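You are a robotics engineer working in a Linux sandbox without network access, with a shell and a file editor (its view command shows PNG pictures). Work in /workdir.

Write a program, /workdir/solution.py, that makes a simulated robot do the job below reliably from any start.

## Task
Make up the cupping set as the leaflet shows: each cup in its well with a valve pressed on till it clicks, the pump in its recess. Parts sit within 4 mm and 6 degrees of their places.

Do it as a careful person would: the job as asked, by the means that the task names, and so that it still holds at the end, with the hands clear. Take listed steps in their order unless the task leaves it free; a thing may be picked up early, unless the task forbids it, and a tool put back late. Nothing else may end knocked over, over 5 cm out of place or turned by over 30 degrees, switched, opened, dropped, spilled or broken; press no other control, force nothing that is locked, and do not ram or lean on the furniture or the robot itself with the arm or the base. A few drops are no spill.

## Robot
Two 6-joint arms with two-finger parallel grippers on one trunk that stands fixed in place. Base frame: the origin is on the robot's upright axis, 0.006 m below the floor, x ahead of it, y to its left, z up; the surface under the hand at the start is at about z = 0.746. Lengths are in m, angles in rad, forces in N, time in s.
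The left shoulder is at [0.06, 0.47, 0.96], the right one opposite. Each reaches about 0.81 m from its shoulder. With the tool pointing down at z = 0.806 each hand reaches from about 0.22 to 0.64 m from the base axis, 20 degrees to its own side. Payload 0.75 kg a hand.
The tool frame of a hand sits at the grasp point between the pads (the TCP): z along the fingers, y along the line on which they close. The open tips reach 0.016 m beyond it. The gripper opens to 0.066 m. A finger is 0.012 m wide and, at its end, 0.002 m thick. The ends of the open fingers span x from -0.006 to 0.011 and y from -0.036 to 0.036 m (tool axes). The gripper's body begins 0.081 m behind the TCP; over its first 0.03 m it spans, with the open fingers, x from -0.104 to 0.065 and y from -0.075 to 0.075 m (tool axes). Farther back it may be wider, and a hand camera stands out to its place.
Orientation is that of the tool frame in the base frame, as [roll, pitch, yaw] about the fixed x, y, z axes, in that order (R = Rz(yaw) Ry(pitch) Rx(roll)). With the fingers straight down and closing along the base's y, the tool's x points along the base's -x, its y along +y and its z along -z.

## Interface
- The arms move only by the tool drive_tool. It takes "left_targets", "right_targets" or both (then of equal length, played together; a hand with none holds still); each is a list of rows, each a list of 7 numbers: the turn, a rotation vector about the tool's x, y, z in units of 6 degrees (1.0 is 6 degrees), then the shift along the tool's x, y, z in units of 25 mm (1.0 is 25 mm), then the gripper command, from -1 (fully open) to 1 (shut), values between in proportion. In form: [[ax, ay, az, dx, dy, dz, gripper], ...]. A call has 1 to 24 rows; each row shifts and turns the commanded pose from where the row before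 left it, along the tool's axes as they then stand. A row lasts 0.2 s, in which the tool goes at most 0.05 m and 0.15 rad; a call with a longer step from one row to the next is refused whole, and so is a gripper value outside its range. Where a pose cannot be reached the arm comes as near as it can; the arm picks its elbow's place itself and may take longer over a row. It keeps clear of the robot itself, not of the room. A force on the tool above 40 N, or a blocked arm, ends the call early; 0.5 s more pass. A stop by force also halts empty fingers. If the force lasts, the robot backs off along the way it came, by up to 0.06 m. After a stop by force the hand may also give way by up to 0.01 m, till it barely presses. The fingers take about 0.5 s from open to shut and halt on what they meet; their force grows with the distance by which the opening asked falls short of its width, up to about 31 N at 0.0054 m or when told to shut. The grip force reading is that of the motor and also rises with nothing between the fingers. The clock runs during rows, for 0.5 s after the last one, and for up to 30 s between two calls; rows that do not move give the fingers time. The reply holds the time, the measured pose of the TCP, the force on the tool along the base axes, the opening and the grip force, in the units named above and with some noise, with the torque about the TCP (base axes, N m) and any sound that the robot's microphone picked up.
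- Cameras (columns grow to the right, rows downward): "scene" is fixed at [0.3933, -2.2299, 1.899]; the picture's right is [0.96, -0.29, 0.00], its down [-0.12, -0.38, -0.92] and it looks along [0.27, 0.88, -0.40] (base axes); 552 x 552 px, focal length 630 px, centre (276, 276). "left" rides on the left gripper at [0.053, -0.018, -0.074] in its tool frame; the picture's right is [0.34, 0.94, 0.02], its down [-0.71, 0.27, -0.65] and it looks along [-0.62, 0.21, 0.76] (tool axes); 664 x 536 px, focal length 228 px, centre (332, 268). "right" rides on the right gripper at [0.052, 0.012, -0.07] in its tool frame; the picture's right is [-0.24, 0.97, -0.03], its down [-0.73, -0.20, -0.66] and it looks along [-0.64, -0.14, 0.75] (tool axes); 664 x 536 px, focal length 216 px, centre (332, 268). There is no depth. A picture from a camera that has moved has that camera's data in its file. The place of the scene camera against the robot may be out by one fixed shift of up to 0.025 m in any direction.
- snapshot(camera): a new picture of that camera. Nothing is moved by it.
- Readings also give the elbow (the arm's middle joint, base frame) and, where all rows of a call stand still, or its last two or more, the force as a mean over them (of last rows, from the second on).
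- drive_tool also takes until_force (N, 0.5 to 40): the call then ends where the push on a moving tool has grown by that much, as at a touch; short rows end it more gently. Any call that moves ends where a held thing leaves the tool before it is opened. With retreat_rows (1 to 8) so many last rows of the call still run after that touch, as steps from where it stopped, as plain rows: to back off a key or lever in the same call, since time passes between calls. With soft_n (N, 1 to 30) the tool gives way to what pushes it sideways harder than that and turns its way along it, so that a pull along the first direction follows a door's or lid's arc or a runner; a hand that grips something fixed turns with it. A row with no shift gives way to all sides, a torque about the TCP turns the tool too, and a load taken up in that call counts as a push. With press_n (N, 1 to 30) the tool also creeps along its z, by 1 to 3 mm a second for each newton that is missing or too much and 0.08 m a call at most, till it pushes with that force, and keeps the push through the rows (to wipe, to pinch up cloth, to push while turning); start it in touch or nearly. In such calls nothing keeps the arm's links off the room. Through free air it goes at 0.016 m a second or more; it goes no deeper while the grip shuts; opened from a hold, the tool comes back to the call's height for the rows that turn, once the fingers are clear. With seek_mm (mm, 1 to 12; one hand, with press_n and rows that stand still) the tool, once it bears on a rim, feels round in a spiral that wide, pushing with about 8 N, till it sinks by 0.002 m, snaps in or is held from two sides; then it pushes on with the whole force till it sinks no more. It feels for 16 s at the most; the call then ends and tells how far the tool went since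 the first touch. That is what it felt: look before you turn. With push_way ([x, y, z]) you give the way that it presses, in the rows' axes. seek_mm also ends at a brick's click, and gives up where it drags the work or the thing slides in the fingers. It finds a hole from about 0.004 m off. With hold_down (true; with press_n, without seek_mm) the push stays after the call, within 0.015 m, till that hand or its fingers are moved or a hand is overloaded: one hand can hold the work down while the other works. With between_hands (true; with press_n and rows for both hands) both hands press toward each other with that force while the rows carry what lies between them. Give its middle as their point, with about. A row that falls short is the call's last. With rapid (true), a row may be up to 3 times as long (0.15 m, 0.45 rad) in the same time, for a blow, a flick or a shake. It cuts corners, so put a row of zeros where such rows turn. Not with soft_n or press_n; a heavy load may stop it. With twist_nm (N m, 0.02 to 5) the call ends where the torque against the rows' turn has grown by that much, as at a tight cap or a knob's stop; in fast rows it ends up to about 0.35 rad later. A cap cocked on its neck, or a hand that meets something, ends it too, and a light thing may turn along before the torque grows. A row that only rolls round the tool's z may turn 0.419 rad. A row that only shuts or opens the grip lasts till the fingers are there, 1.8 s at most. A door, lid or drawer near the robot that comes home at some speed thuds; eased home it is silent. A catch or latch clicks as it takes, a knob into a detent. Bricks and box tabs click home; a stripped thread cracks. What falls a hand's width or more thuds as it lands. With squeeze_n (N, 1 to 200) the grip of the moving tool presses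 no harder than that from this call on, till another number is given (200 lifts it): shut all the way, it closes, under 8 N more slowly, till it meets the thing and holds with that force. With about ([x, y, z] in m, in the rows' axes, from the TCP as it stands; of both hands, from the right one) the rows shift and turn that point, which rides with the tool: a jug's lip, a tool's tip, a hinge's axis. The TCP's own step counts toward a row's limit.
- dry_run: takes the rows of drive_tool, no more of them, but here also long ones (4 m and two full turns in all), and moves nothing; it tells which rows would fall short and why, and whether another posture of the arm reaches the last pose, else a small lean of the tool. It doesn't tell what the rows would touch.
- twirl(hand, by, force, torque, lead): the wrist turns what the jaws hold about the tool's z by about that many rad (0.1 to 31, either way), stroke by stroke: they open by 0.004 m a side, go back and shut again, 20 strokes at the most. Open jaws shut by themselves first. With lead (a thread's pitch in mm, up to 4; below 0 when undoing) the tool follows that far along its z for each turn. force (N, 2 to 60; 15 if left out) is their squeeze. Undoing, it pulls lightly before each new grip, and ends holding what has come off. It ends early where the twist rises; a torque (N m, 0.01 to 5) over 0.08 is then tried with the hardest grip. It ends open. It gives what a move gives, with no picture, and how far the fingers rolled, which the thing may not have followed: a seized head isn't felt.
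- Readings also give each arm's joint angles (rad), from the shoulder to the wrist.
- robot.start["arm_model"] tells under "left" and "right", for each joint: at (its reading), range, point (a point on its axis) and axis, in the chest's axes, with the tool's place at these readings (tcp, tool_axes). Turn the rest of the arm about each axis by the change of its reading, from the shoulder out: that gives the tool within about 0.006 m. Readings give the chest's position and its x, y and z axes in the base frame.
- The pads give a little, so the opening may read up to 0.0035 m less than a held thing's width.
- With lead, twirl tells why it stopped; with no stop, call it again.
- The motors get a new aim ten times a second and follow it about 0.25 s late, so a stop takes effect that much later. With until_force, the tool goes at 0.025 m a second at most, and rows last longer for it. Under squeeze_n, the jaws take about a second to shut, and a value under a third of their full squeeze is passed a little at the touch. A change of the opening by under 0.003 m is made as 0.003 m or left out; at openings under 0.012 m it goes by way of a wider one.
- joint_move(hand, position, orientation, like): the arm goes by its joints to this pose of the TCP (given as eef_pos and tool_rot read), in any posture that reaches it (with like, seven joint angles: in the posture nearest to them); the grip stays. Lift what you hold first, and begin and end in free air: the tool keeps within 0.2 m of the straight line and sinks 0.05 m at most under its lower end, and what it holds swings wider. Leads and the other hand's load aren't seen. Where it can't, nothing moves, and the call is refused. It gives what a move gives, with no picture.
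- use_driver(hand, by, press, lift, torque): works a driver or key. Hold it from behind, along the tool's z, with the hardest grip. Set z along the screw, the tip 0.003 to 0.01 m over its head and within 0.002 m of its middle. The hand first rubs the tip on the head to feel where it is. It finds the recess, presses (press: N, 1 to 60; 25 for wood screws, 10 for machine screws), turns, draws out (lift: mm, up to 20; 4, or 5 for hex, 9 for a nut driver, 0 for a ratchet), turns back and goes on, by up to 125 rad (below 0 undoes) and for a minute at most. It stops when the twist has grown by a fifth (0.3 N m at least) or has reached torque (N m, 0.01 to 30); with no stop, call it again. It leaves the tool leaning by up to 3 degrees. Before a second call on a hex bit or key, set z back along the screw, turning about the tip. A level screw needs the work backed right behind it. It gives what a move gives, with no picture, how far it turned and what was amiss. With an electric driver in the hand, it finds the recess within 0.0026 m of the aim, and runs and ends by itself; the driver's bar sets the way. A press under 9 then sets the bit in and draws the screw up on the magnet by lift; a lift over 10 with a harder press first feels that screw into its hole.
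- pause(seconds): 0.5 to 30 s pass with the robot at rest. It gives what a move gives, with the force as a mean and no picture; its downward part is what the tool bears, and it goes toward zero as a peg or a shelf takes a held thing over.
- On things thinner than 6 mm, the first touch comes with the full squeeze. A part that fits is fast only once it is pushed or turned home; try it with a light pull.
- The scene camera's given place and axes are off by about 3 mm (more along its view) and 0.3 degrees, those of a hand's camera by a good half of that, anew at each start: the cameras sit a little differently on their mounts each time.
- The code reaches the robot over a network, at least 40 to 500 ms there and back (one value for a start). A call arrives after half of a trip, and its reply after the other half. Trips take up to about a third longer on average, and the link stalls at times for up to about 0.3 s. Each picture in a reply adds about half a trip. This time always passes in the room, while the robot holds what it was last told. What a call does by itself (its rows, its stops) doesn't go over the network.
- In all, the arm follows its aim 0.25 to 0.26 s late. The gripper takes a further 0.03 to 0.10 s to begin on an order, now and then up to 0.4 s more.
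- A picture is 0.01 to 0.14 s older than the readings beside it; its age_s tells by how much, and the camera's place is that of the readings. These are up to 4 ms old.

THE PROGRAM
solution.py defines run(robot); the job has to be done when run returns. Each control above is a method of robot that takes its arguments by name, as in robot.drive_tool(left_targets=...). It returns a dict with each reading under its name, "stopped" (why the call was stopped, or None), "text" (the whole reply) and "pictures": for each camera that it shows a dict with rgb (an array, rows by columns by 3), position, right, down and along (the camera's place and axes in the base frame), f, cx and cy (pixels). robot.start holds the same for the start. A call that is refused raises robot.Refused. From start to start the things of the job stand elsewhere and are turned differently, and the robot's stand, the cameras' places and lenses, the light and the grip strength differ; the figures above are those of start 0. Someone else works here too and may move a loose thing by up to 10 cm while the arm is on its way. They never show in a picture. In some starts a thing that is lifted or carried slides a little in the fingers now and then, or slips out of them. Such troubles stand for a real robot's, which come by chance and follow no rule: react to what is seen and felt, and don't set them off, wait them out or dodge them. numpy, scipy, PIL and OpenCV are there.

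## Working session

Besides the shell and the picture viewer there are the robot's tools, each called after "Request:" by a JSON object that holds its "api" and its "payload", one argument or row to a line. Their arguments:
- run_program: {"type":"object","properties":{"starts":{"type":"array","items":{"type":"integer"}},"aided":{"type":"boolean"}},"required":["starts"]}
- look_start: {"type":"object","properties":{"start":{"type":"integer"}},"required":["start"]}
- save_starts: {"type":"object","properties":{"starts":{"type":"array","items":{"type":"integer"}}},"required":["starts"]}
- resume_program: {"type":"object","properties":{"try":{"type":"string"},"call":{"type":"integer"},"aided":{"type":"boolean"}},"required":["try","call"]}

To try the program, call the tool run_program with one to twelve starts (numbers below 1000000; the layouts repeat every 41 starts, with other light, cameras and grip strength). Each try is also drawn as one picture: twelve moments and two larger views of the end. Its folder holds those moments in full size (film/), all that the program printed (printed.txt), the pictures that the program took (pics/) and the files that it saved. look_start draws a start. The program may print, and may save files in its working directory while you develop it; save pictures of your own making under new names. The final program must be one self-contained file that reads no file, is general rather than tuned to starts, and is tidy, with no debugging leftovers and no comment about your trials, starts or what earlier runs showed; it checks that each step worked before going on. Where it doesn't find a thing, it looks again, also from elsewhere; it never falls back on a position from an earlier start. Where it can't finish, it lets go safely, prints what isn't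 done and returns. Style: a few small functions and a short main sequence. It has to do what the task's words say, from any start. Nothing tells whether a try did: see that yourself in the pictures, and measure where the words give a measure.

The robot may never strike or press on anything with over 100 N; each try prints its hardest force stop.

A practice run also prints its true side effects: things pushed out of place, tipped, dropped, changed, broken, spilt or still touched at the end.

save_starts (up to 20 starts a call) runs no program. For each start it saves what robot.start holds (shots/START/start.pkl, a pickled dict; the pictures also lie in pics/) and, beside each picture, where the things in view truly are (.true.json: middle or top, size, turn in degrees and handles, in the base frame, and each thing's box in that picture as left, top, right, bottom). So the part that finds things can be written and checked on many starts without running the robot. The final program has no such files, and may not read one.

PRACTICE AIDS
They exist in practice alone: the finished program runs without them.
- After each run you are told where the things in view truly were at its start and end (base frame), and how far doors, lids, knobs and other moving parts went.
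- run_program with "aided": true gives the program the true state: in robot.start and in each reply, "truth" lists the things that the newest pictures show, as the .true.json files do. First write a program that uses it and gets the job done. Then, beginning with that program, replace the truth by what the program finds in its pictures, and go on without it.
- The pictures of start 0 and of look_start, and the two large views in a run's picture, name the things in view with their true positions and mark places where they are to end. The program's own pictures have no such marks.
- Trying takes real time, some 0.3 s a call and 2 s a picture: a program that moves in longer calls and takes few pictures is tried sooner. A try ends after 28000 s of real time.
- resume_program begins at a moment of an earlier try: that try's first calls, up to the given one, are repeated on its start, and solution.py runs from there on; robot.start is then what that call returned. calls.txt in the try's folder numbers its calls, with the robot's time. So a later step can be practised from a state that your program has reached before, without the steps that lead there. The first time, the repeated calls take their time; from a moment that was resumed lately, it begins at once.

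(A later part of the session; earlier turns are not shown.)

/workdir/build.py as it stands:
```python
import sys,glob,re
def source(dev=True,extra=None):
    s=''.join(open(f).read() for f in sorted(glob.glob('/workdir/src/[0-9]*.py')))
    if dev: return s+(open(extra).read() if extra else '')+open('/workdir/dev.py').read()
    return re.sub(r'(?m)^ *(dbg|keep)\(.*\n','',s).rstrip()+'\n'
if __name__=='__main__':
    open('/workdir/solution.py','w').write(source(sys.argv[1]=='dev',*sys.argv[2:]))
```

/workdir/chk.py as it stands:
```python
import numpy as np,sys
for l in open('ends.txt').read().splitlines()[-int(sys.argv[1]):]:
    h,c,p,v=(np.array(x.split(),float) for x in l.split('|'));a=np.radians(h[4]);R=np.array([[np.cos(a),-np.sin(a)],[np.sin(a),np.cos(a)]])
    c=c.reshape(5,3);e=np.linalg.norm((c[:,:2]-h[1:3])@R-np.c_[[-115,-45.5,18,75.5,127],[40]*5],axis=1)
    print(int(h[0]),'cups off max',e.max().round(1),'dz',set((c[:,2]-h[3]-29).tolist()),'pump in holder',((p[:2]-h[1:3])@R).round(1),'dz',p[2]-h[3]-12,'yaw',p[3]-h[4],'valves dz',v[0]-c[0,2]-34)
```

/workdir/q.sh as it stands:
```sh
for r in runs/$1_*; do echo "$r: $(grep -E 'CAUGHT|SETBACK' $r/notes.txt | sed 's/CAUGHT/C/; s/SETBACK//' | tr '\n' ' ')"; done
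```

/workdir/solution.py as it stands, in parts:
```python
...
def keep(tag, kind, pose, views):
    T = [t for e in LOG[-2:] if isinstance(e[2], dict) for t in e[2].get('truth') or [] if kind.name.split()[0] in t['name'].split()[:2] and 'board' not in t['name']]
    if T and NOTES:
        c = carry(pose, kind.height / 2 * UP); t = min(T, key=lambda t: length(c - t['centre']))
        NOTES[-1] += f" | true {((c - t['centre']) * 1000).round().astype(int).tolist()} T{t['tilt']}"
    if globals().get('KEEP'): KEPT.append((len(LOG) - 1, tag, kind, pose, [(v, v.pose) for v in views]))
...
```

Request:
{"api": "run_program", "payload": {
  "starts": [1013,206,212,219,236,1018,62,2003],
  "aided": true
}}

```text
start 1013: the program ran to its end; ended at 1312 s after 606 calls; force stops 0; side effects: none; picture: runs/038_start1013/film.png
truly, at the start (base frame, m): cupping holder middle [0.528, 0.178, 0.758], turned -77.0 degrees; broad vacuum cup middle [0.513, 0.446, 0.789], turned -26.0 degrees; large vacuum cup middle [0.415, 0.466, 0.789], turned -81.0 degrees; medium vacuum cup middle [0.473, 0.531, 0.789], turned -71.0 degrees; small vacuum cup middle [0.428, 0.383, 0.789], turned -81.0 degrees; slim vacuum cup middle [0.375, 0.557, 0.789], turned -45.0 degrees; hand pump middle [0.629, -0.215, 0.771], turned 159.0 degrees; red valve middle [0.534, -0.006, 0.758], turned 98.0 degrees; red valve middle [0.517, -0.19, 0.765], turned -169.0 degrees; red valve middle [0.593, -0.232, 0.765], turned -60.0 degrees; vacuum cup board middle [0.46, 0.471, 0.752], turned -81.0 degrees
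truly, at the end (base frame, m): cupping holder middle [0.528, 0.179, 0.758], turned -77.0 degrees; broad vacuum cup middle [0.542, 0.299, 0.788], turned -42.0 degrees; large vacuum cup middle [0.558, 0.231, 0.788], turned -101.0 degrees; medium vacuum cup middle [0.572, 0.169, 0.788], turned -109.0 degrees; small vacuum cup middle [0.583, 0.114, 0.788], turned 38.0 degrees; slim vacuum cup middle [0.596, 0.063, 0.788], turned 52.0 degrees; hand pump middle [0.486, 0.169, 0.77], turned -77.0 degrees; red valve middle [0.558, 0.231, 0.822], turned 168.0 degrees; red valve middle [0.583, 0.114, 0.822], turned 150.0 degrees; red valve middle [0.542, 0.299, 0.822], turned 172.0 degrees; red valve middle [0.572, 0.169, 0.822], turned 159.0 degrees; vacuum cup board middle [0.46, 0.471, 0.752], turned -81.0 degrees
The set is made up.
cpu 200 calls 607

start 206: the program ran to its end; ended at 1226 s after 579 calls; force stops 0; side effects: none; picture: runs/038_start206/film.png
truly, at the start (base frame, m): cupping holder middle [0.482, -0.006, 0.746], turned -84.0 degrees; broad vacuum cup middle [0.501, 0.246, 0.776], turned 147.0 degrees; large vacuum cup middle [0.397, 0.299, 0.776], turned -87.0 degrees; medium vacuum cup middle [0.465, 0.31, 0.776], turned 123.0 degrees; small vacuum cup middle [0.401, 0.215, 0.776], turned -87.0 degrees; slim vacuum cup middle [0.373, 0.384, 0.776], turned 54.0 degrees; hand pump middle [0.504, -0.318, 0.759], turned 95.0 degrees; red valve middle [0.49, -0.21, 0.752], turned 72.0 degrees; red valve middle [0.351, -0.443, 0.743], turned 2.0 degrees; red valve middle [0.41, -0.33, 0.752], turned -33.0 degrees; red valve middle [0.43, -0.367, 0.752], turned -34.0 degrees; red valve middle [0.466, -0.474, 0.743], turned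 -46.0 degrees; valve board middle [0.475, -0.32, 0.739], turned -85.0 degrees; vacuum cup board middle [0.442, 0.299, 0.739], turned -87.0 degrees; cupping set leaflet middle [0.785, 0.036, 0.868], turned -85.0 degrees
truly, at the end (base frame, m): cupping holder middle [0.482, -0.006, 0.746], turned -84.0 degrees; broad vacuum cup middle [0.511, 0.114, 0.775], turned 137.0 degrees; large vacuum cup middle [0.517, 0.045, 0.775], turned -134.0 degrees; medium vacuum cup middle [0.524, -0.019, 0.775], turned -113.0 degrees; small vacuum cup middle [0.53, -0.077, 0.775], turned -128.0 degrees; slim vacuum cup middle [0.534, -0.128, 0.775], turned -12.0 degrees; hand pump middle [0.438, -0.011, 0.758], turned -85.0 degrees; red valve middle [0.511, 0.114, 0.809], turned 156.0 degrees; red valve middle [0.517, 0.045, 0.809], turned -119.0 degrees; red valve middle [0.53, -0.077, 0.809], turned -156.0 degrees; red valve middle [0.534, -0.128, 0.809], turned -129.0 degrees; red valve middle [0.524, -0.019, 0.809], turned 31.0 degrees; vacuum cup board middle [0.442, 0.299, 0.739], turned -87.0 degrees; valve board middle [0.475, -0.32, 0.739], turned -85.0 degrees
The set is made up.
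cpu 168 calls 580

start 212: the program ran to its end; ended at 1440 s after 665 calls; force stops 0; side effects: none; picture: runs/038_start212/film.png
truly, at the start (base frame, m): cupping holder middle [0.527, 0.001, 0.756], turned -91.0 degrees; broad vacuum cup middle [0.554, 0.295, 0.786], turned 133.0 degrees; large vacuum cup middle [0.514, 0.367, 0.786], turned 70.0 degrees; medium vacuum cup middle [0.447, 0.37, 0.786], turned 48.0 degrees; small vacuum cup middle [0.563, 0.215, 0.786], turned -8.0 degrees; slim vacuum cup middle [0.444, 0.424, 0.786], turned 108.0 degrees; hand pump middle [0.521, -0.329, 0.769], turned 77.0 degrees; red valve middle [0.399, -0.341, 0.753], turned -88.0 degrees; red valve middle [0.534, -0.443, 0.753], turned 10.0 degrees; red valve middle [0.542, -0.209, 0.762], turned 14.0 degrees; red valve middle [0.439, -0.403, 0.762], turned -130.0 degrees; vacuum cup board middle [0.517, 0.322, 0.749], turned -88.0 degrees; valve board middle [0.497, -0.313, 0.749], turned -90.0 degrees
truly, at the end (base frame, m): cupping holder middle [0.527, 0.001, 0.756], turned -91.0 degrees; broad vacuum cup middle [0.57, 0.116, 0.785], turned 119.0 degrees; large vacuum cup middle [0.566, 0.046, 0.785], turned -166.0 degrees; medium vacuum cup middle [0.567, -0.019, 0.785], turned 8.0 degrees; small vacuum cup middle [0.565, -0.075, 0.785], turned -55.0 degrees; slim vacuum cup middle [0.565, -0.127, 0.785], turned 35.0 degrees; hand pump middle [0.482, 0.001, 0.768], turned -91.0 degrees; red valve middle [0.565, -0.075, 0.819], turned -121.0 degrees; red valve middle [0.565, -0.127, 0.819], turned -154.0 degrees; red valve middle [0.57, 0.116, 0.819], turned 162.0 degrees; red valve middle [0.567, -0.019, 0.819], turned -151.0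 degrees; red valve middle [0.566, 0.046, 0.819], turned 99.0 degrees; valve board middle [0.497, -0.314, 0.749], turned -90.0 degrees; vacuum cup board middle [0.517, 0.322, 0.749], turned -88.0 degrees
The set is made up.
cpu 203 calls 666

start 219: the program ran to its end; ended at 1411 s after 615 calls; force stops 0; side effects: none; picture: runs/038_start219/film.png
truly, at the start (base frame, m): cupping holder middle [0.455, 0.12, 0.744], turned -81.0 degrees; broad vacuum cup middle [0.413, 0.453, 0.774], turned -65.0 degrees; large vacuum cup middle [0.324, 0.426, 0.774], turned -85.0 degrees; medium vacuum cup middle [0.362, 0.51, 0.774], turned 26.0 degrees; small vacuum cup middle [0.427, 0.37, 0.774], turned 159.0 degrees; slim vacuum cup middle [0.298, 0.498, 0.774], turned 14.0 degrees; hand pump middle [0.488, -0.196, 0.757], turned 104.0 degrees; red valve middle [0.464, -0.071, 0.742], turned 19.0 degrees; red valve middle [0.357, -0.307, 0.742], turned 65.0 degrees; red valve middle [0.4, -0.24, 0.751], turned 97.0 degrees; red valve middle [0.49, -0.401, 0.742], turned -83.0 degrees; red valve middle [0.426, -0.287, 0.751], turned -124.0 degrees; valve board middle [0.453, -0.205, 0.738], turned -83.0 degrees; vacuum cup board middle [0.369, 0.428, 0.738], turned -85.0 degrees
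truly, at the end (base frame, m): cupping holder middle [0.455, 0.12, 0.744], turned -81.0 degrees; broad vacuum cup middle [0.476, 0.239, 0.773], turned -91.0 degrees; large vacuum cup middle [0.487, 0.172, 0.773], turned -110.0 degrees; medium vacuum cup middle [0.498, 0.108, 0.773], turned -31.0 degrees; small vacuum cup middle [0.506, 0.051, 0.773], turned 158.0 degrees; slim vacuum cup middle [0.515, 0.0, 0.773], turned 113.0 degrees; hand pump middle [0.411, 0.113, 0.756], turned -81.0 degrees; red valve middle [0.476, 0.239, 0.808], turned 162.0 degrees; red valve middle [0.506, 0.051, 0.808], turned -5.0 degrees; red valve middle [0.515, 0.0, 0.808], turned -129.0 degrees; red valve middle [0.498, 0.108, 0.808], turned 35.0 degrees; red valve middle [0.487, 0.172, 0.808], turned 154.0 degrees; vacuum cup board middle [0.369, 0.428, 0.738], turned -85.0 degrees; valve board middle [0.453, -0.205, 0.738], turned -83.0 degrees
The set is made up.
cpu 175 calls 616

start 236: the program ran to its end; ended at 1468 s after 578 calls; force stops 0; side effects: none; picture: runs/038_start236/film.png
truly, at the start (base frame, m): cupping holder middle [0.456, 0.021, 0.751], turned -84.0 degrees; broad vacuum cup middle [0.427, 0.319, 0.781], turned -124.0 degrees; large vacuum cup middle [0.351, 0.341, 0.781], turned -81.0 degrees; medium vacuum cup middle [0.426, 0.441, 0.781], turned -136.0 degrees; small vacuum cup middle [0.433, 0.237, 0.781], turned 21.0 degrees; slim vacuum cup middle [0.318, 0.394, 0.781], turned -155.0 degrees; hand pump middle [0.518, -0.347, 0.764], turned -162.0 degrees; red valve middle [0.413, -0.204, 0.76], turned 96.0 degrees; red valve middle [0.411, -0.348, 0.757], turned 87.0 degrees; red valve middle [0.473, -0.188, 0.757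], turned -134.0 degrees; red valve middle [0.477, -0.409, 0.757], turned 96.0 degrees; red valve middle [0.426, -0.31, 0.757], turned -92.0 degrees; vacuum cup board middle [0.396, 0.347, 0.744], turned -81.0 degrees; valve board middle [0.471, -0.294, 0.744], turned -84.0 degrees; cupping set leaflet middle [0.711, 0.068, 0.872], turned -86.0 degrees
truly, at the end (base frame, m): cupping holder middle [0.456, 0.021, 0.751], turned -84.0 degrees; broad vacuum cup middle [0.482, 0.141, 0.78], turned -142.0 degrees; large vacuum cup middle [0.492, 0.07, 0.78], turned -100.0 degrees; medium vacuum cup middle [0.496, 0.008, 0.78], turned -38.0 degrees; small vacuum cup middle [0.505, -0.049, 0.78], turned -165.0 degrees; slim vacuum cup middle [0.511, -0.099, 0.78], turned 142.0 degrees; hand pump middle [0.413, 0.015, 0.763], turned -83.0 degrees; red valve middle [0.496, 0.008, 0.814], turned -43.0 degrees; red valve middle [0.482, 0.141, 0.814], turned 39.0 degrees; red valve middle [0.492, 0.07, 0.814], turned -159.0 degrees; red valve middle [0.511, -0.099, 0.814], turned -130.0 degrees; red valve middle [0.505, -0.049, 0.814], turned -148.0 degrees; vacuum cup board middle [0.396, 0.347, 0.744], turned -81.0 degrees; valve board middle [0.471, -0.292, 0.744], turned -84.0 degrees
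Setback: the valve is not where it was expected.
The set is made up.
cpu 177 calls 579

start 1018: the program ran to its end; ended at 1301 s after 587 calls; force stops 0; side effects: none; picture: runs/038_start1018/film.png
truly, at the start (base frame, m): cupping holder middle [0.405, 0.079, 0.757], turned -85.0 degrees; broad vacuum cup middle [0.394, 0.357, 0.787], turned -73.0 degrees; large vacuum cup middle [0.31, 0.396, 0.787], turned -85.0 degrees; medium vacuum cup middle [0.388, 0.475, 0.787], turned 8.0 degrees; small vacuum cup middle [0.317, 0.313, 0.787], turned -85.0 degrees; slim vacuum cup middle [0.298, 0.474, 0.787], turned 60.0 degrees; hand pump middle [0.413, -0.262, 0.77], turned 88.0 degrees; red valve middle [0.366, -0.133, 0.766], turned 87.0 degrees; red valve middle [0.34, -0.232, 0.764], turned 165.0 degrees; red valve middle [0.359, -0.307, 0.764], turned -108.0 degrees; red valve middle [0.361, -0.363, 0.755], turned -100.0 degrees; valve board middle [0.409, -0.232, 0.751], turned -93.0 degrees; vacuum cup board middle [0.355, 0.398, 0.751], turned -85.0 degrees; cupping set leaflet middle [0.701, 0.131, 0.879], turned -77.0 degrees
truly, at the end (base frame, m): cupping holder middle [0.405, 0.079, 0.757], turned -85.0 degrees; broad vacuum cup middle [0.435, 0.197, 0.786], turned -89.0 degrees; large vacuum cup middle [0.442, 0.128, 0.786], turned -110.0 degrees; medium vacuum cup middle [0.447, 0.066, 0.786], turned -35.0 degrees; small vacuum cup middle [0.451, 0.007, 0.786], turned -101.0 degrees; slim vacuum cup middle [0.455, -0.045, 0.786], turned -153.0 degrees; hand pump middle [0.361, 0.074, 0.769], turned -85.0 degrees; red valve middle [0.451, 0.007, 0.821], turned 90.0 degrees; red valve middle [0.455, -0.045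, 0.821], turned -148.0 degrees; red valve middle [0.447, 0.066, 0.821], turned 123.0 degrees; red valve middle [0.442, 0.128, 0.821], turned 149.0 degrees; red valve middle [0.435, 0.197, 0.821], turned -166.0 degrees; vacuum cup board middle [0.355, 0.398, 0.751], turned -85.0 degrees; valve board middle [0.409, -0.232, 0.751], turned -93.0 degrees
The set is made up.
cpu 192 calls 588

start 62: the program ran to its end; ended at 1382 s after 643 calls; force stops 0; side effects: none; picture: runs/038_start62/film.png
truly, at the start (base frame, m): cupping holder middle [0.429, 0.39, 0.746], turned -55.0 degrees; broad vacuum cup middle [0.296, 0.598, 0.776], turned 36.0 degrees; large vacuum cup middle [0.199, 0.606, 0.776], turned -50.0 degrees; medium vacuum cup middle [0.216, 0.694, 0.776], turned -73.0 degrees; small vacuum cup middle [0.252, 0.542, 0.776], turned -49.0 degrees; slim vacuum cup middle [0.151, 0.682, 0.776], turned 150.0 degrees; hand pump middle [0.603, 0.119, 0.759], turned -58.0 degrees; red valve middle [0.625, -0.084, 0.743], turned 151.0 degrees; red valve middle [0.558, 0.247, 0.743], turned 170.0 degrees; red valve middle [0.526, 0.227, 0.743], turned -159.0 degrees; red valve middle [0.583, 0.077, 0.752], turned -18.0 degrees; red valve middle [0.56, 0.01, 0.752], turned -71.0 degrees; vacuum cup board middle [0.232, 0.633, 0.739], turned -49.0 degrees
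truly, at the end (base frame, m): cupping holder middle [0.429, 0.39, 0.746], turned -55.0 degrees; broad vacuum cup middle [0.397, 0.506, 0.775], turned 13.0 degrees; large vacuum cup middle [0.436, 0.451, 0.775], turned -73.0 degrees; medium vacuum cup middle [0.471, 0.399, 0.775], turned -140.0 degrees; small vacuum cup middle [0.506, 0.351, 0.775], turned -106.0 degrees; slim vacuum cup middle [0.534, 0.31, 0.775], turned 63.0 degrees; hand pump middle [0.394, 0.364, 0.758], turned -54.0 degrees; red valve middle [0.397, 0.506, 0.809], turned 44.0 degrees; red valve middle [0.436, 0.451, 0.809], turned 82.0 degrees; red valve middle [0.471, 0.399, 0.809], turned 156.0 degrees; red valve middle [0.534, 0.31, 0.809], turned 150.0 degrees; red valve middle [0.506, 0.351, 0.809], turned 146.0 degrees; vacuum cup board middle [0.232, 0.633, 0.739], turned -49.0 degrees
Setback: the large cup slipped out of the fingers.
The set is made up.
cpu 215 calls 644

start 2003: the program ran to its end; ended at 1562 s after 651 calls; force stops 0; side effects: none; picture: runs/038_start2003/film.png
truly, at the start (base frame, m): cupping holder middle [0.57, -0.071, 0.756], turned -103.0 degrees; broad vacuum cup middle [0.68, 0.191, 0.786], turned 117.0 degrees; large vacuum cup middle [0.582, 0.256, 0.786], turned -95.0 degrees; medium vacuum cup middle [0.66, 0.298, 0.786], turned 52.0 degrees; hand pump middle [0.523, -0.506, 0.769], turned 72.0 degrees; red valve middle [0.497, -0.335, 0.762], turned -48.0 degrees; red valve middle [0.352, -0.409, 0.753], turned 126.0 degrees; red valve middle [0.427, -0.453, 0.762], turned -38.0 degrees; red valve middle [0.339, -0.381, 0.753], turned 162.0 degrees; red valve middle [0.386, -0.491, 0.754], turned -88.0 degrees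; valve board middle [0.479, -0.369, 0.75], turned -102.0 degrees
truly, at the end (base frame, m): cupping holder middle [0.57, -0.072, 0.756], turned -103.0 degrees; broad vacuum cup middle [0.635, 0.031, 0.785], turned 74.0 degrees; large vacuum cup middle [0.62, -0.035, 0.785], turned -128.0 degrees; medium vacuum cup middle [0.607, -0.097, 0.785], turned 3.0 degrees; small vacuum cup middle [0.594, -0.153, 0.785], turned -77.0 degrees; slim vacuum cup middle [0.583, -0.203, 0.785], turned 75.0 degrees; hand pump middle [0.528, -0.063, 0.768], turned -102.0 degrees; red valve middle [0.594, -0.153, 0.819], turned -165.0 degrees; red valve middle [0.62, -0.035, 0.819], turned 29.0 degrees; red valve middle [0.607, -0.097, 0.819], turned -172.0 degrees; red valve middle [0.635, 0.031, 0.819], turned -120.0 degrees; valve board middle [0.479, -0.37, 0.75], turned -102.0 degrees
The set is made up.
cpu 203 calls 652
```

```bash
cd /workdir; bash q.sh 038; for d in runs/038_*; do echo $d $(grep -c "pressed.*True" $d/notes.txt); grep PLAN $d/notes.txt | grep -A1 "pump.*relay" | cut -c1-140; done; awk 'NF>3' /tmp/stress.txt | cut -c1-250; wc -l /tmp/stress.txt
```

```text
runs/038_start1013: [216] C 
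runs/038_start1018: [240] C [248] C [254] C [260] C [563] C [568] C 
runs/038_start2003: [255] C 
runs/038_start206: [517] C 
runs/038_start212: [116] C [216] C [634] C [643] C 
runs/038_start219: [88] C [96] C [173] C [213] C [406] C 
runs/038_start236: [141] C [467]  the valve is not where it was expected [556] C 
runs/038_start62: [181]  the large cup slipped out of the fingers 
runs/038_start1013 5
[465] PLAN the pump 1.78 right relay 0.03 tilts [15, 16] [ 627.7 -213.3 783.3] [ 601.6 -329. 775.1]
[485] PLAN the valve on the broad cup 1.44 right relay 0.017 tilts [8, 8] [ 593.6 -232.2 776.7] [440. -12.4 768.6]
--
[551] PLAN the pump 1.33 right relay 0.03 tilts [6, 6] [ 599.4 -327.2 775. ] [406. 8.6 775. ]
[571] PLAN the pump 0.3 left final 0.03 tilts [1, 1] [402.9 2.9 773.7] [487.5 160.9 787.7]
runs/038_start1018 5
runs/038_start2003 5
runs/038_start206 5
runs/038_start212 5
runs/038_start219 5
[557] PLAN the pump 0.94 right relay 0.03 tilts [-2, -1] [ 492.5 -191.2 769.5] [304. 43.9 761. ]
[580] PLAN the pump 0.29 left final 0.03 tilts [2, 1] [301.2 36.4 761.2] [414.5 109.4 774.1]
runs/038_start236 5
runs/038_start62 5
[585] PLAN the pump 1.12 left relay 0.03 tilts [24, 24] [599.5 109.6 769.8] [444.1 75.1 760.9]
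[603] PLAN the pump 0.28 left final 0.03 tilts [2, 1] [445.7 74.6 760.9] [395.7 354.1 773.5]
41 /tmp/stress.txt
```

```bash
cd /workdir && rm -rf src038 && cp -r src src039 && python3 build.py final && python3 -m py_compile solution.py && awk 'length>120' solution.py; grep -c "dbg\|keep(" solution.py; cp solution.py final039.py; diff final036.py solution.py
```

```text
0
1083a1084,1085
>         if seat and seat.under:    # to press a valve on, the shoulder is commanded well beyond where it stands
>             extra = extra + 40 * np.maximum(0, arm.posture(places)[:, 1] + 0.09 - arm.high[1])
1090,1091c1092,1096
< def spare_poses(bench, part):
<     """Poses in which a part can be put down on the bare table, within easy reach of both arms or of one."""
---
> def spare_poses(bench, part, aside):
>     """Poses in which a part can be put down on the bare table, within easy reach of both arms or of one.
> 
>     What is only put aside keeps clear of where the arms hand things over.
>     """
1096c1101,1104
<     spots = spots[np.union1d(np.argsort(for_both)[:16], np.argsort(for_one)[:, :4])]
---
>     if aside:
>         spots = spots[np.unique(np.argsort(for_one + (for_both < 0.74 + kind.height / 2))[:, :12])]
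>     else:
>         spots = spots[np.union1d(np.argsort(for_both)[:16], np.argsort(for_one)[:, :4])]
1106c1114
<         leg = best_leg(part, picks[part], stops)
---
>         leg, onward = best_leg(part, picks[part], stops), best_leg(part, stops, ends, seat)
1108c1116
<         return leg._replace(cost=leg.cost + risk + min(best_leg(part, stops, ends, seat).cost, 9))
---
>         return leg._replace(cost=leg.cost + risk + min(onward.cost, 9 if direct else 1))
1119c1127
<             poses = sorted(spare_poses(bench, part), key=lambda pose: by_way_of(pose, True).cost)
---
>             poses = sorted(spare_poses(bench, part, not direct), key=lambda pose: by_way_of(pose, True).cost)
1470a1479,1484
>     def cost_without(other):
>         pose, other.pose = other.pose, None
>         cost = plan_move(bench, [plan.part], seat).cost
>         other.pose = pose
>         return cost
> 
1485c1499
<     if plan.cost > 3.5 and gap < 0.04:
---
>     if plan.cost > 3.5 and gap < 0.04 and cost_without(neighbour) + 0.5 <= plan.cost:
```

Request:
{"api": "run_program", "payload": {
  "starts": [2009,2010,2011,2012,2013,2014,2015,2016]
}}

```text
start 2009: the program ran to its end; ended at 1706 s after 688 calls; force stops 0; side effects: none; picture: runs/039_start2009/film.png
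truly, at the start (base frame, m): cupping holder middle [0.522, 0.124, 0.743], turned -81.0 degrees; broad vacuum cup middle [0.513, 0.43, 0.773], turned -23.0 degrees; large vacuum cup middle [0.41, 0.428, 0.773], turned -81.0 degrees; medium vacuum cup middle [0.458, 0.524, 0.773], turned 158.0 degrees; small vacuum cup middle [0.487, 0.337, 0.773], turned -116.0 degrees; slim vacuum cup middle [0.323, 0.453, 0.748], turned -100.0 degrees; hand pump middle [0.596, -0.209, 0.756], turned -74.0 degrees; red valve middle [0.487, -0.103, 0.752], turned 99.0 degrees; red valve middle [0.493, -0.33, 0.74], turned -179.0 degrees; red valve middle [0.46, -0.246, 0.74], turned 152.0 degrees; red valve middle [0.535, -0.276, 0.749], turned 171.0 degrees; red valve middle [0.554, -0.362, 0.74], turned 134.0 degrees; vacuum cup board middle [0.455, 0.433, 0.736], turned -81.0 degrees; valve board middle [0.549, -0.19, 0.736], turned -81.0 degrees
truly, at the end (base frame, m): cupping holder middle [0.521, 0.124, 0.743], turned -81.0 degrees; broad vacuum cup middle [0.543, 0.245, 0.772], turned -42.0 degrees; large vacuum cup middle [0.555, 0.174, 0.772], turned -106.0 degrees; medium vacuum cup middle [0.565, 0.113, 0.772], turned 116.0 degrees; small vacuum cup middle [0.572, 0.056, 0.772], turned 70.0 degrees; slim vacuum cup middle [0.581, 0.006, 0.772], turned 94.0 degrees; hand pump middle [0.478, 0.115, 0.755], turned -82.0 degrees; red valve middle [0.543, 0.245, 0.806], turned 140.0 degrees; red valve middle [0.555, 0.174, 0.806], turned 164.0 degrees; red valve middle [0.581, 0.006, 0.806], turned 33.0 degrees; red valve middle [0.565, 0.113, 0.806], turned -171.0 degrees; red valve middle [0.572, 0.056, 0.806], turned -126.0 degrees; vacuum cup board middle [0.455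, 0.433, 0.736], turned -81.0 degrees
Setback: the slim cup is not where it was expected.
Setback: the small cup is not where it was expected.
The set is made up.

start 2010: the program ran to its end; ended at 1169 s after 558 calls; force stops 0; side effects: none; picture: runs/039_start2010/film.png
truly, at the start (base frame, m): cupping holder middle [0.482, -0.006, 0.76], turned -84.0 degrees; broad vacuum cup middle [0.501, 0.246, 0.79], turned 147.0 degrees; large vacuum cup middle [0.397, 0.299, 0.79], turned -87.0 degrees; medium vacuum cup middle [0.465, 0.31, 0.79], turned 123.0 degrees; small vacuum cup middle [0.401, 0.215, 0.79], turned -87.0 degrees; slim vacuum cup middle [0.373, 0.384, 0.79], turned 54.0 degrees; hand pump middle [0.504, -0.318, 0.773], turned 95.0 degrees; red valve middle [0.49, -0.21, 0.766], turned 72.0 degrees; red valve middle [0.351, -0.443, 0.757], turned 2.0 degrees; red valve middle [0.41, -0.33, 0.766], turned -33.0 degrees; red valve middle [0.43, -0.367, 0.766], turned -34.0 degrees; red valve middle [0.466, -0.474, 0.757], turned -46.0 degrees; valve board middle [0.475, -0.32, 0.753], turned -85.0 degrees; vacuum cup board middle [0.442, 0.299, 0.753], turned -87.0 degrees
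truly, at the end (base frame, m): cupping holder middle [0.482, -0.006, 0.76], turned -84.0 degrees; broad vacuum cup middle [0.511, 0.111, 0.789], turned 135.0 degrees; large vacuum cup middle [0.516, 0.043, 0.789], turned -123.0 degrees; medium vacuum cup middle [0.524, -0.019, 0.789], turned -119.0 degrees; small vacuum cup middle [0.53, -0.076, 0.789], turned -128.0 degrees; slim vacuum cup middle [0.534, -0.129, 0.789], turned -11.0 degrees; hand pump middle [0.438, -0.012, 0.772], turned -85.0 degrees; red valve middle [0.511, 0.111, 0.823], turned -28.0 degrees; red valve middle [0.534, -0.129, 0.823], turned -133.0 degrees; red valve middle [0.53, -0.076, 0.823], turned -157.0 degrees; red valve middle [0.516, 0.043, 0.823], turned -149.0 degrees; red valve middle [0.524, -0.019, 0.823], turned 34.0 degrees; vacuum cup board middle [0.442, 0.299, 0.753], turned -87.0 degrees; valve board middle [0.476, -0.32, 0.753], turned -86.0 degrees
Setback: the valve slipped out of the fingers.
The set is made up.

start 2011: the program ran to its end; ended at 1280 s after 599 calls; force stops 0; side effects: none; picture: runs/039_start2011/film.png
truly, at the start (base frame, m): cupping holder middle [0.374, 0.158, 0.756], turned -80.0 degrees; broad vacuum cup middle [0.333, 0.425, 0.786], turned 45.0 degrees; large vacuum cup middle [0.235, 0.44, 0.786], turned -75.0 degrees; medium vacuum cup middle [0.269, 0.525, 0.786], turned -150.0 degrees; small vacuum cup middle [0.332, 0.562, 0.786], turned -70.0 degrees; slim vacuum cup middle [0.213, 0.525, 0.786], turned -4.0 degrees; hand pump middle [0.474, -0.126, 0.769], turned 121.0 degrees; red valve middle [0.397, -0.286, 0.753], turned 62.0 degrees; red valve middle [0.381, -0.164, 0.762], turned 89.0 degrees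; red valve middle [0.381, -0.202, 0.762], turned 80.0 degrees; red valve middle [0.439, -0.199, 0.762], turned -20.0 degrees; red valve middle [0.526, -0.252, 0.753], turned 10.0 degrees; valve board middle [0.439, -0.143, 0.749], turned -72.0 degrees; vacuum cup board middle [0.279, 0.449, 0.749], turned -75.0 degrees; cupping set leaflet middle [0.649, 0.226, 0.877], turned -95.0 degrees
truly, at the end (base frame, m): cupping holder middle [0.374, 0.158, 0.756], turned -80.0 degrees; broad vacuum cup middle [0.396, 0.277, 0.785], turned 24.0 degrees; large vacuum cup middle [0.406, 0.209, 0.785], turned -120.0 degrees; medium vacuum cup middle [0.418, 0.147, 0.785], turned 142.0 degrees; small vacuum cup middle [0.428, 0.091, 0.785], turned -134.0 degrees; slim vacuum cup middle [0.436, 0.041, 0.785], turned -133.0 degrees; hand pump middle [0.331, 0.15, 0.768], turned -81.0 degrees; red valve middle [0.396, 0.277, 0.819], turned 179.0 degrees; red valve middle [0.418, 0.147, 0.819], turned 165.0 degrees; red valve middle [0.436, 0.041, 0.819], turned -125.0 degrees; red valve middle [0.428, 0.091, 0.819], turned -150.0 degrees; red valve middle [0.406, 0.209, 0.819], turned 128.0 degrees; vacuum cup board middle [0.279, 0.449, 0.749], turned -75.0 degrees; cupping set leaflet middle [0.649, 0.226, 0.877], turned -95.0 degrees
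Setback: the valve is not where it was expected.
The set is made up.

start 2012: the program ran to its end; ended at 1507 s after 641 calls; force stops 0; side effects: none; picture: runs/039_start2012/film.png
truly, at the start (base frame, m): cupping holder middle [0.552, -0.043, 0.758], turned -98.0 degrees; broad vacuum cup middle [0.628, 0.268, 0.788], turned -97.0 degrees; large vacuum cup middle [0.533, 0.28, 0.788], turned -98.0 degrees; medium vacuum cup middle [0.652, 0.339, 0.788], turned 40.0 degrees; small vacuum cup middle [0.576, 0.171, 0.788], turned -130.0 degrees; slim vacuum cup middle [0.529, 0.371, 0.788], turned -23.0 degrees; hand pump middle [0.54, -0.401, 0.771], turned -162.0 degrees; red valve middle [0.454, -0.251, 0.767], turned 82.0 degrees; red valve middle [0.53, -0.215, 0.758], turned 75.0 degrees; red valve middle [0.436, -0.353, 0.767], turned 73.0 degrees; red valve middle [0.396, -0.409, 0.758], turned -75.0 degrees; red valve middle [0.439, -0.457, 0.764], turned -96.0 degrees; valve board middle [0.488, -0.352, 0.751], turned -98.0 degrees; vacuum cup board middle [0.577, 0.271, 0.751], turned -98.0 degrees
truly, at the end (base frame, m): cupping holder middle [0.552, -0.043, 0.758], turned -98.0 degrees; broad vacuum cup middle [0.609, 0.064, 0.787], turned -113.0 degrees; large vacuum cup middle [0.6, -0.004, 0.787], turned 146.0 degrees; medium vacuum cup middle [0.588, -0.067, 0.787], turned -17.0 degrees; small vacuum cup middle [0.582, -0.124, 0.787], turned -169.0 degrees; slim vacuum cup middle [0.575, -0.174, 0.787], turned -87.0 degrees; hand pump middle [0.508, -0.039, 0.77], turned -98.0 degrees; red valve middle [0.609, 0.064, 0.821], turned 121.0 degrees; red valve middle [0.588, -0.067, 0.821], turned 14.0 degrees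; red valve middle [0.6, -0.004, 0.821], turned 96.0 degrees; red valve middle [0.575, -0.174, 0.821], turned -12.0 degrees; red valve middle [0.582, -0.124, 0.821], turned -109.0 degrees; valve board middle [0.488, -0.352, 0.751], turned -98.0 degrees; vacuum cup board middle [0.577, 0.271, 0.751], turned -98.0 degrees
Setback: the fingers do not get down beside the valve.
The set is made up.

start 2013: the program ran to its end; ended at 1231 s after 572 calls; force stops 0; side effects: none; picture: runs/039_start2013/film.png
truly, at the start (base frame, m): cupping holder middle [0.488, -0.021, 0.754], turned -100.0 degrees; broad vacuum cup middle [0.562, 0.279, 0.784], turned -83.0 degrees; large vacuum cup middle [0.478, 0.303, 0.784], turned -100.0 degrees; medium vacuum cup middle [0.574, 0.358, 0.784], turned 113.0 degrees; small vacuum cup middle [0.62, 0.379, 0.784], turned -149.0 degrees; slim vacuum cup middle [0.51, 0.354, 0.784], turned 23.0 degrees; hand pump middle [0.475, -0.295, 0.767], turned 79.0 degrees; red valve middle [0.424, -0.212, 0.76], turned 138.0 degrees; red valve middle [0.403, -0.476, 0.751], turned -9.0 degrees; red valve middle [0.416, -0.287, 0.76], turned 80.0 degrees; red valve middle [0.325, -0.39, 0.76], turned 62.0 degrees; red valve middle [0.449, -0.479, 0.754], turned -98.0 degrees; vacuum cup board middle [0.522, 0.293, 0.747], turned -100.0 degrees; valve board middle [0.406, -0.327, 0.747], turned -97.0 degrees
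truly, at the end (base frame, m): cupping holder middle [0.488, -0.021, 0.754], turned -100.0 degrees; broad vacuum cup middle [0.546, 0.085, 0.783], turned -101.0 degrees; large vacuum cup middle [0.535, 0.016, 0.783], turned 86.0 degrees; medium vacuum cup middle [0.525, -0.045, 0.783], turned 55.0 degrees; small vacuum cup middle [0.514, -0.102, 0.783], turned 147.0 degrees; slim vacuum cup middle [0.507, -0.153, 0.783], turned -39.0 degrees; hand pump middle [0.444, -0.015, 0.766], turned -101.0 degrees; red valve middle [0.546, 0.085, 0.817], turned 159.0 degrees; red valve middle [0.525, -0.045, 0.817], turned -105.0 degrees; red valve middle [0.507, -0.153, 0.817], turned -133.0 degrees; red valve middle [0.514, -0.102, 0.817], turned -111.0 degrees; red valve middle [0.535, 0.016, 0.817], turned -53.0 degrees; valve board middle [0.406, -0.327, 0.747], turned -97.0 degrees; vacuum cup board middle [0.522, 0.293, 0.747], turned -100.0 degrees
The set is made up.

start 2014: the program ran to its end; ended at 1277 s after 588 calls; force stops 0; side effects: none; picture: runs/039_start2014/film.png
truly, at the start (base frame, m): cupping holder middle [0.425, -0.058, 0.745], turned -101.0 degrees; broad vacuum cup middle [0.495, 0.201, 0.775], turned -101.0 degrees; large vacuum cup middle [0.428, 0.267, 0.775], turned -110.0 degrees; medium vacuum cup middle [0.472, 0.31, 0.775], turned 37.0 degrees; small vacuum cup middle [0.399, 0.188, 0.775], turned -110.0 degrees; slim vacuum cup middle [0.425, 0.334, 0.775], turned -111.0 degrees; hand pump middle [0.42, -0.382, 0.758], turned 95.0 degrees; red valve middle [0.408, -0.25, 0.743], turned 98.0 degrees; red valve middle [0.337, -0.451, 0.751], turned 14.0 degrees; red valve middle [0.292, -0.446,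 0.751], turned -26.0 degrees; red valve middle [0.284, -0.393, 0.745], turned 108.0 degrees; red valve middle [0.293, -0.518, 0.742], turned -77.0 degrees; valve board middle [0.372, -0.379, 0.739], turned -102.0 degrees; vacuum cup board middle [0.47, 0.25, 0.739], turned -110.0 degrees; cupping set leaflet middle [0.694, -0.14, 0.867], turned -91.0 degrees
truly, at the end (base frame, m): cupping holder middle [0.426, -0.056, 0.745], turned -101.0 degrees; broad vacuum cup middle [0.487, 0.049, 0.774], turned -113.0 degrees; large vacuum cup middle [0.473, -0.02, 0.774], turned 76.0 degrees; medium vacuum cup middle [0.462, -0.082, 0.774], turned 166.0 degrees; small vacuum cup middle [0.452, -0.139, 0.774], turned -157.0 degrees; slim vacuum cup middle [0.441, -0.188, 0.774], turned 180.0 degrees; hand pump middle [0.383, -0.049, 0.757], turned -100.0 degrees; red valve middle [0.441, -0.188, 0.808], turned 168.0 degrees; red valve middle [0.473, -0.02, 0.808], turned -155.0 degrees; red valve middle [0.462, -0.082, 0.808], turned 179.0 degrees; red valve middle [0.452, -0.139, 0.808], turned -170.0 degrees; red valve middle [0.487, 0.049, 0.808], turned 22.0 degrees; valve board middle [0.372, -0.379, 0.739], turned -102.0 degrees; vacuum cup board middle [0.47, 0.25, 0.739], turned -110.0 degrees
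The set is made up.

start 2015: the program ran to its end; ended at 1429 s after 624 calls; force stops 0; side effects: none; picture: runs/039_start2015/film.png
truly, at the start (base frame, m): cupping holder middle [0.494, -0.194, 0.759], turned -100.0 degrees; broad vacuum cup middle [0.486, 0.161, 0.79], turned 120.0 degrees; large vacuum cup middle [0.57, 0.085, 0.79], turned -30.0 degrees; medium vacuum cup middle [0.587, 0.161, 0.79], turned 112.0 degrees; small vacuum cup middle [0.552, 0.028, 0.79], turned -146.0 degrees; slim vacuum cup middle [0.483, 0.239, 0.79], turned 43.0 degrees; hand pump middle [0.433, -0.472, 0.772], turned 83.0 degrees; red valve middle [0.357, -0.388, 0.768], turned 85.0 degrees; red valve middle [0.353, -0.436, 0.768], turned 85.0 degrees; red valve middle [0.312, -0.465, 0.757], turned -100.0 degrees; red valve middle [0.335, -0.506, 0.768], turned -38.0 degrees; red valve middle [0.403, -0.621, 0.757], turned -9.0 degrees; valve board middle [0.397, -0.488, 0.753], turned -95.0 degrees
truly, at the end (base frame, m): cupping holder middle [0.494, -0.194, 0.759], turned -100.0 degrees; broad vacuum cup middle [0.552, -0.089, 0.789], turned 82.0 degrees; large vacuum cup middle [0.542, -0.156, 0.789], turned -72.0 degrees; medium vacuum cup middle [0.531, -0.218, 0.789], turned 61.0 degrees; small vacuum cup middle [0.52, -0.276, 0.789], turned -58.0 degrees; slim vacuum cup middle [0.512, -0.326, 0.789], turned -23.0 degrees; hand pump middle [0.449, -0.188, 0.772], turned -101.0 degrees; red valve middle [0.542, -0.156, 0.823], turned 104.0 degrees; red valve middle [0.531, -0.218, 0.823], turned 104.0 degrees; red valve middle [0.52, -0.276, 0.823], turned 102.0 degrees; red valve middle [0.552, -0.089, 0.823], turned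 -143.0 degrees; red valve middle [0.512, -0.326, 0.823], turned -172.0 degrees; valve board middle [0.397, -0.488, 0.753], turned -95.0 degrees
The set is made up.

start 2016: the program ran to its end; ended at 1547 s after 590 calls; force stops 0; side effects: none; picture: runs/039_start2016/film.png
truly, at the start (base frame, m): cupping holder middle [0.527, 0.001, 0.755], turned -91.0 degrees; broad vacuum cup middle [0.554, 0.295, 0.785], turned 133.0 degrees; large vacuum cup middle [0.514, 0.367, 0.785], turned 70.0 degrees; medium vacuum cup middle [0.447, 0.37, 0.785], turned 48.0 degrees; small vacuum cup middle [0.563, 0.215, 0.785], turned -8.0 degrees; slim vacuum cup middle [0.444, 0.424, 0.785], turned 108.0 degrees; hand pump middle [0.522, -0.329, 0.768], turned 77.0 degrees; red valve middle [0.4, -0.341, 0.753], turned -88.0 degrees; red valve middle [0.534, -0.443, 0.753], turned 10.0 degrees; red valve middle [0.542, -0.209, 0.762], turned 14.0 degrees; red valve middle [0.477, -0.374, 0.762], turned 145.0 degrees; red valve middle [0.439, -0.403, 0.762], turned -130.0 degrees; valve board middle [0.497, -0.313, 0.749], turned -90.0 degrees; vacuum cup board middle [0.516, 0.322, 0.749], turned -88.0 degrees
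truly, at the end (base frame, m): cupping holder middle [0.527, 0.001, 0.755], turned -91.0 degrees; broad vacuum cup middle [0.569, 0.116, 0.784], turned 118.0 degrees; large vacuum cup middle [0.567, 0.044, 0.784], turned -166.0 degrees; medium vacuum cup middle [0.568, -0.016, 0.784], turned 9.0 degrees; small vacuum cup middle [0.567, -0.074, 0.784], turned -46.0 degrees; slim vacuum cup middle [0.566, -0.125, 0.784], turned 42.0 degrees; hand pump middle [0.482, 0.001, 0.767], turned -91.0 degrees; red valve middle [0.567, -0.074, 0.819], turned -127.0 degrees; red valve middle [0.566, -0.125, 0.819], turned -151.0 degrees; red valve middle [0.569, 0.116, 0.819], turned 135.0 degrees; red valve middle [0.568, -0.016, 0.819], turned -122.0 degrees; red valve middle [0.567, 0.044, 0.819], turned 133.0 degrees; valve board middle [0.498, -0.313, 0.749], turned -90.0 degrees; vacuum cup board middle [0.516, 0.322, 0.749], turned -88.0 degrees
The set is made up.
```

```bash
cd /workdir && cat >> ends.txt <<'E'
2009 521 124 743 -81 | 543 245 772 555 174 772 565 113 772 572 56 772 581 6 772 | 478 115 755 -82 | 806
2010 482 -6 760 -84 | 511 111 789 516 43 789 524 -19 789 530 -76 789 534 -129 789 | 438 -12 772 -85 | 823
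2011 374 158 756 -80 | 396 277 785 406 209 785 418 147 785 428 91 785 436 41 785 | 331 150 768 -81 | 819
2012 552 -43 758 -98 | 609 64 787 600 -4 787 588 -67 787 582 -124 787 575 -174 787 | 508 -39 770 -98 | 821
2013 488 -21 754 -100 | 546 85 783 535 16 783 525 -45 783 514 -102 783 507 -153 783 | 444 -15 766 -101 | 817
2014 426 -56 745 -101 | 487 49 774 473 -20 774 462 -82 774 452 -139 774 441 -188 774 | 383 -49 757 -100 | 808
2015 494 -194 759 -100 | 552 -89 789 542 -156 789 531 -218 789 520 -276 789 512 -326 789 | 449 -188 772 -101 | 823
2016 527 1 755 -91 | 569 116 784 567 44 784 568 -16 784 567 -74 784 566 -125 784 | 482 1 767 -91 | 819
E
python3 chk.py 8; awk 'NF>3' /tmp/stress.txt | cut -c1-250; wc -l /tmp/stress.txt
```

```text
2009 cups off max 2.0 dz {0.0} pump in holder [  2.2 -43.9] dz 0.0 yaw -1.0 valves dz 0.0
2010 cups off max 2.0 dz {0.0} pump in holder [  1.4 -44.4] dz 0.0 yaw -1.0 valves dz 0.0
2011 cups off max 2.8 dz {0.0} pump in holder [  0.4 -43.7] dz 0.0 yaw -1.0 valves dz 0.0
2012 cups off max 2.1 dz {0.0} pump in holder [  2.2 -44.1] dz 0.0 yaw 0.0 valves dz 0.0
2013 cups off max 1.7 dz {0.0} pump in holder [  1.7 -44.4] dz 0.0 yaw -1.0 valves dz 0.0
2014 cups off max 1.7 dz {0.0} pump in holder [  1.3 -43.5] dz 0.0 yaw 1.0 valves dz 0.0
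2015 cups off max 1.9 dz {1.0} pump in holder [  1.9 -45.4] dz 1.0 yaw -1.0 valves dz 0.0
2016 cups off max 2.1 dz {0.0} pump in holder [  0.8 -45. ] dz 0.0 yaw 0.0 valves dz 1.0
82 /tmp/stress.txt
```

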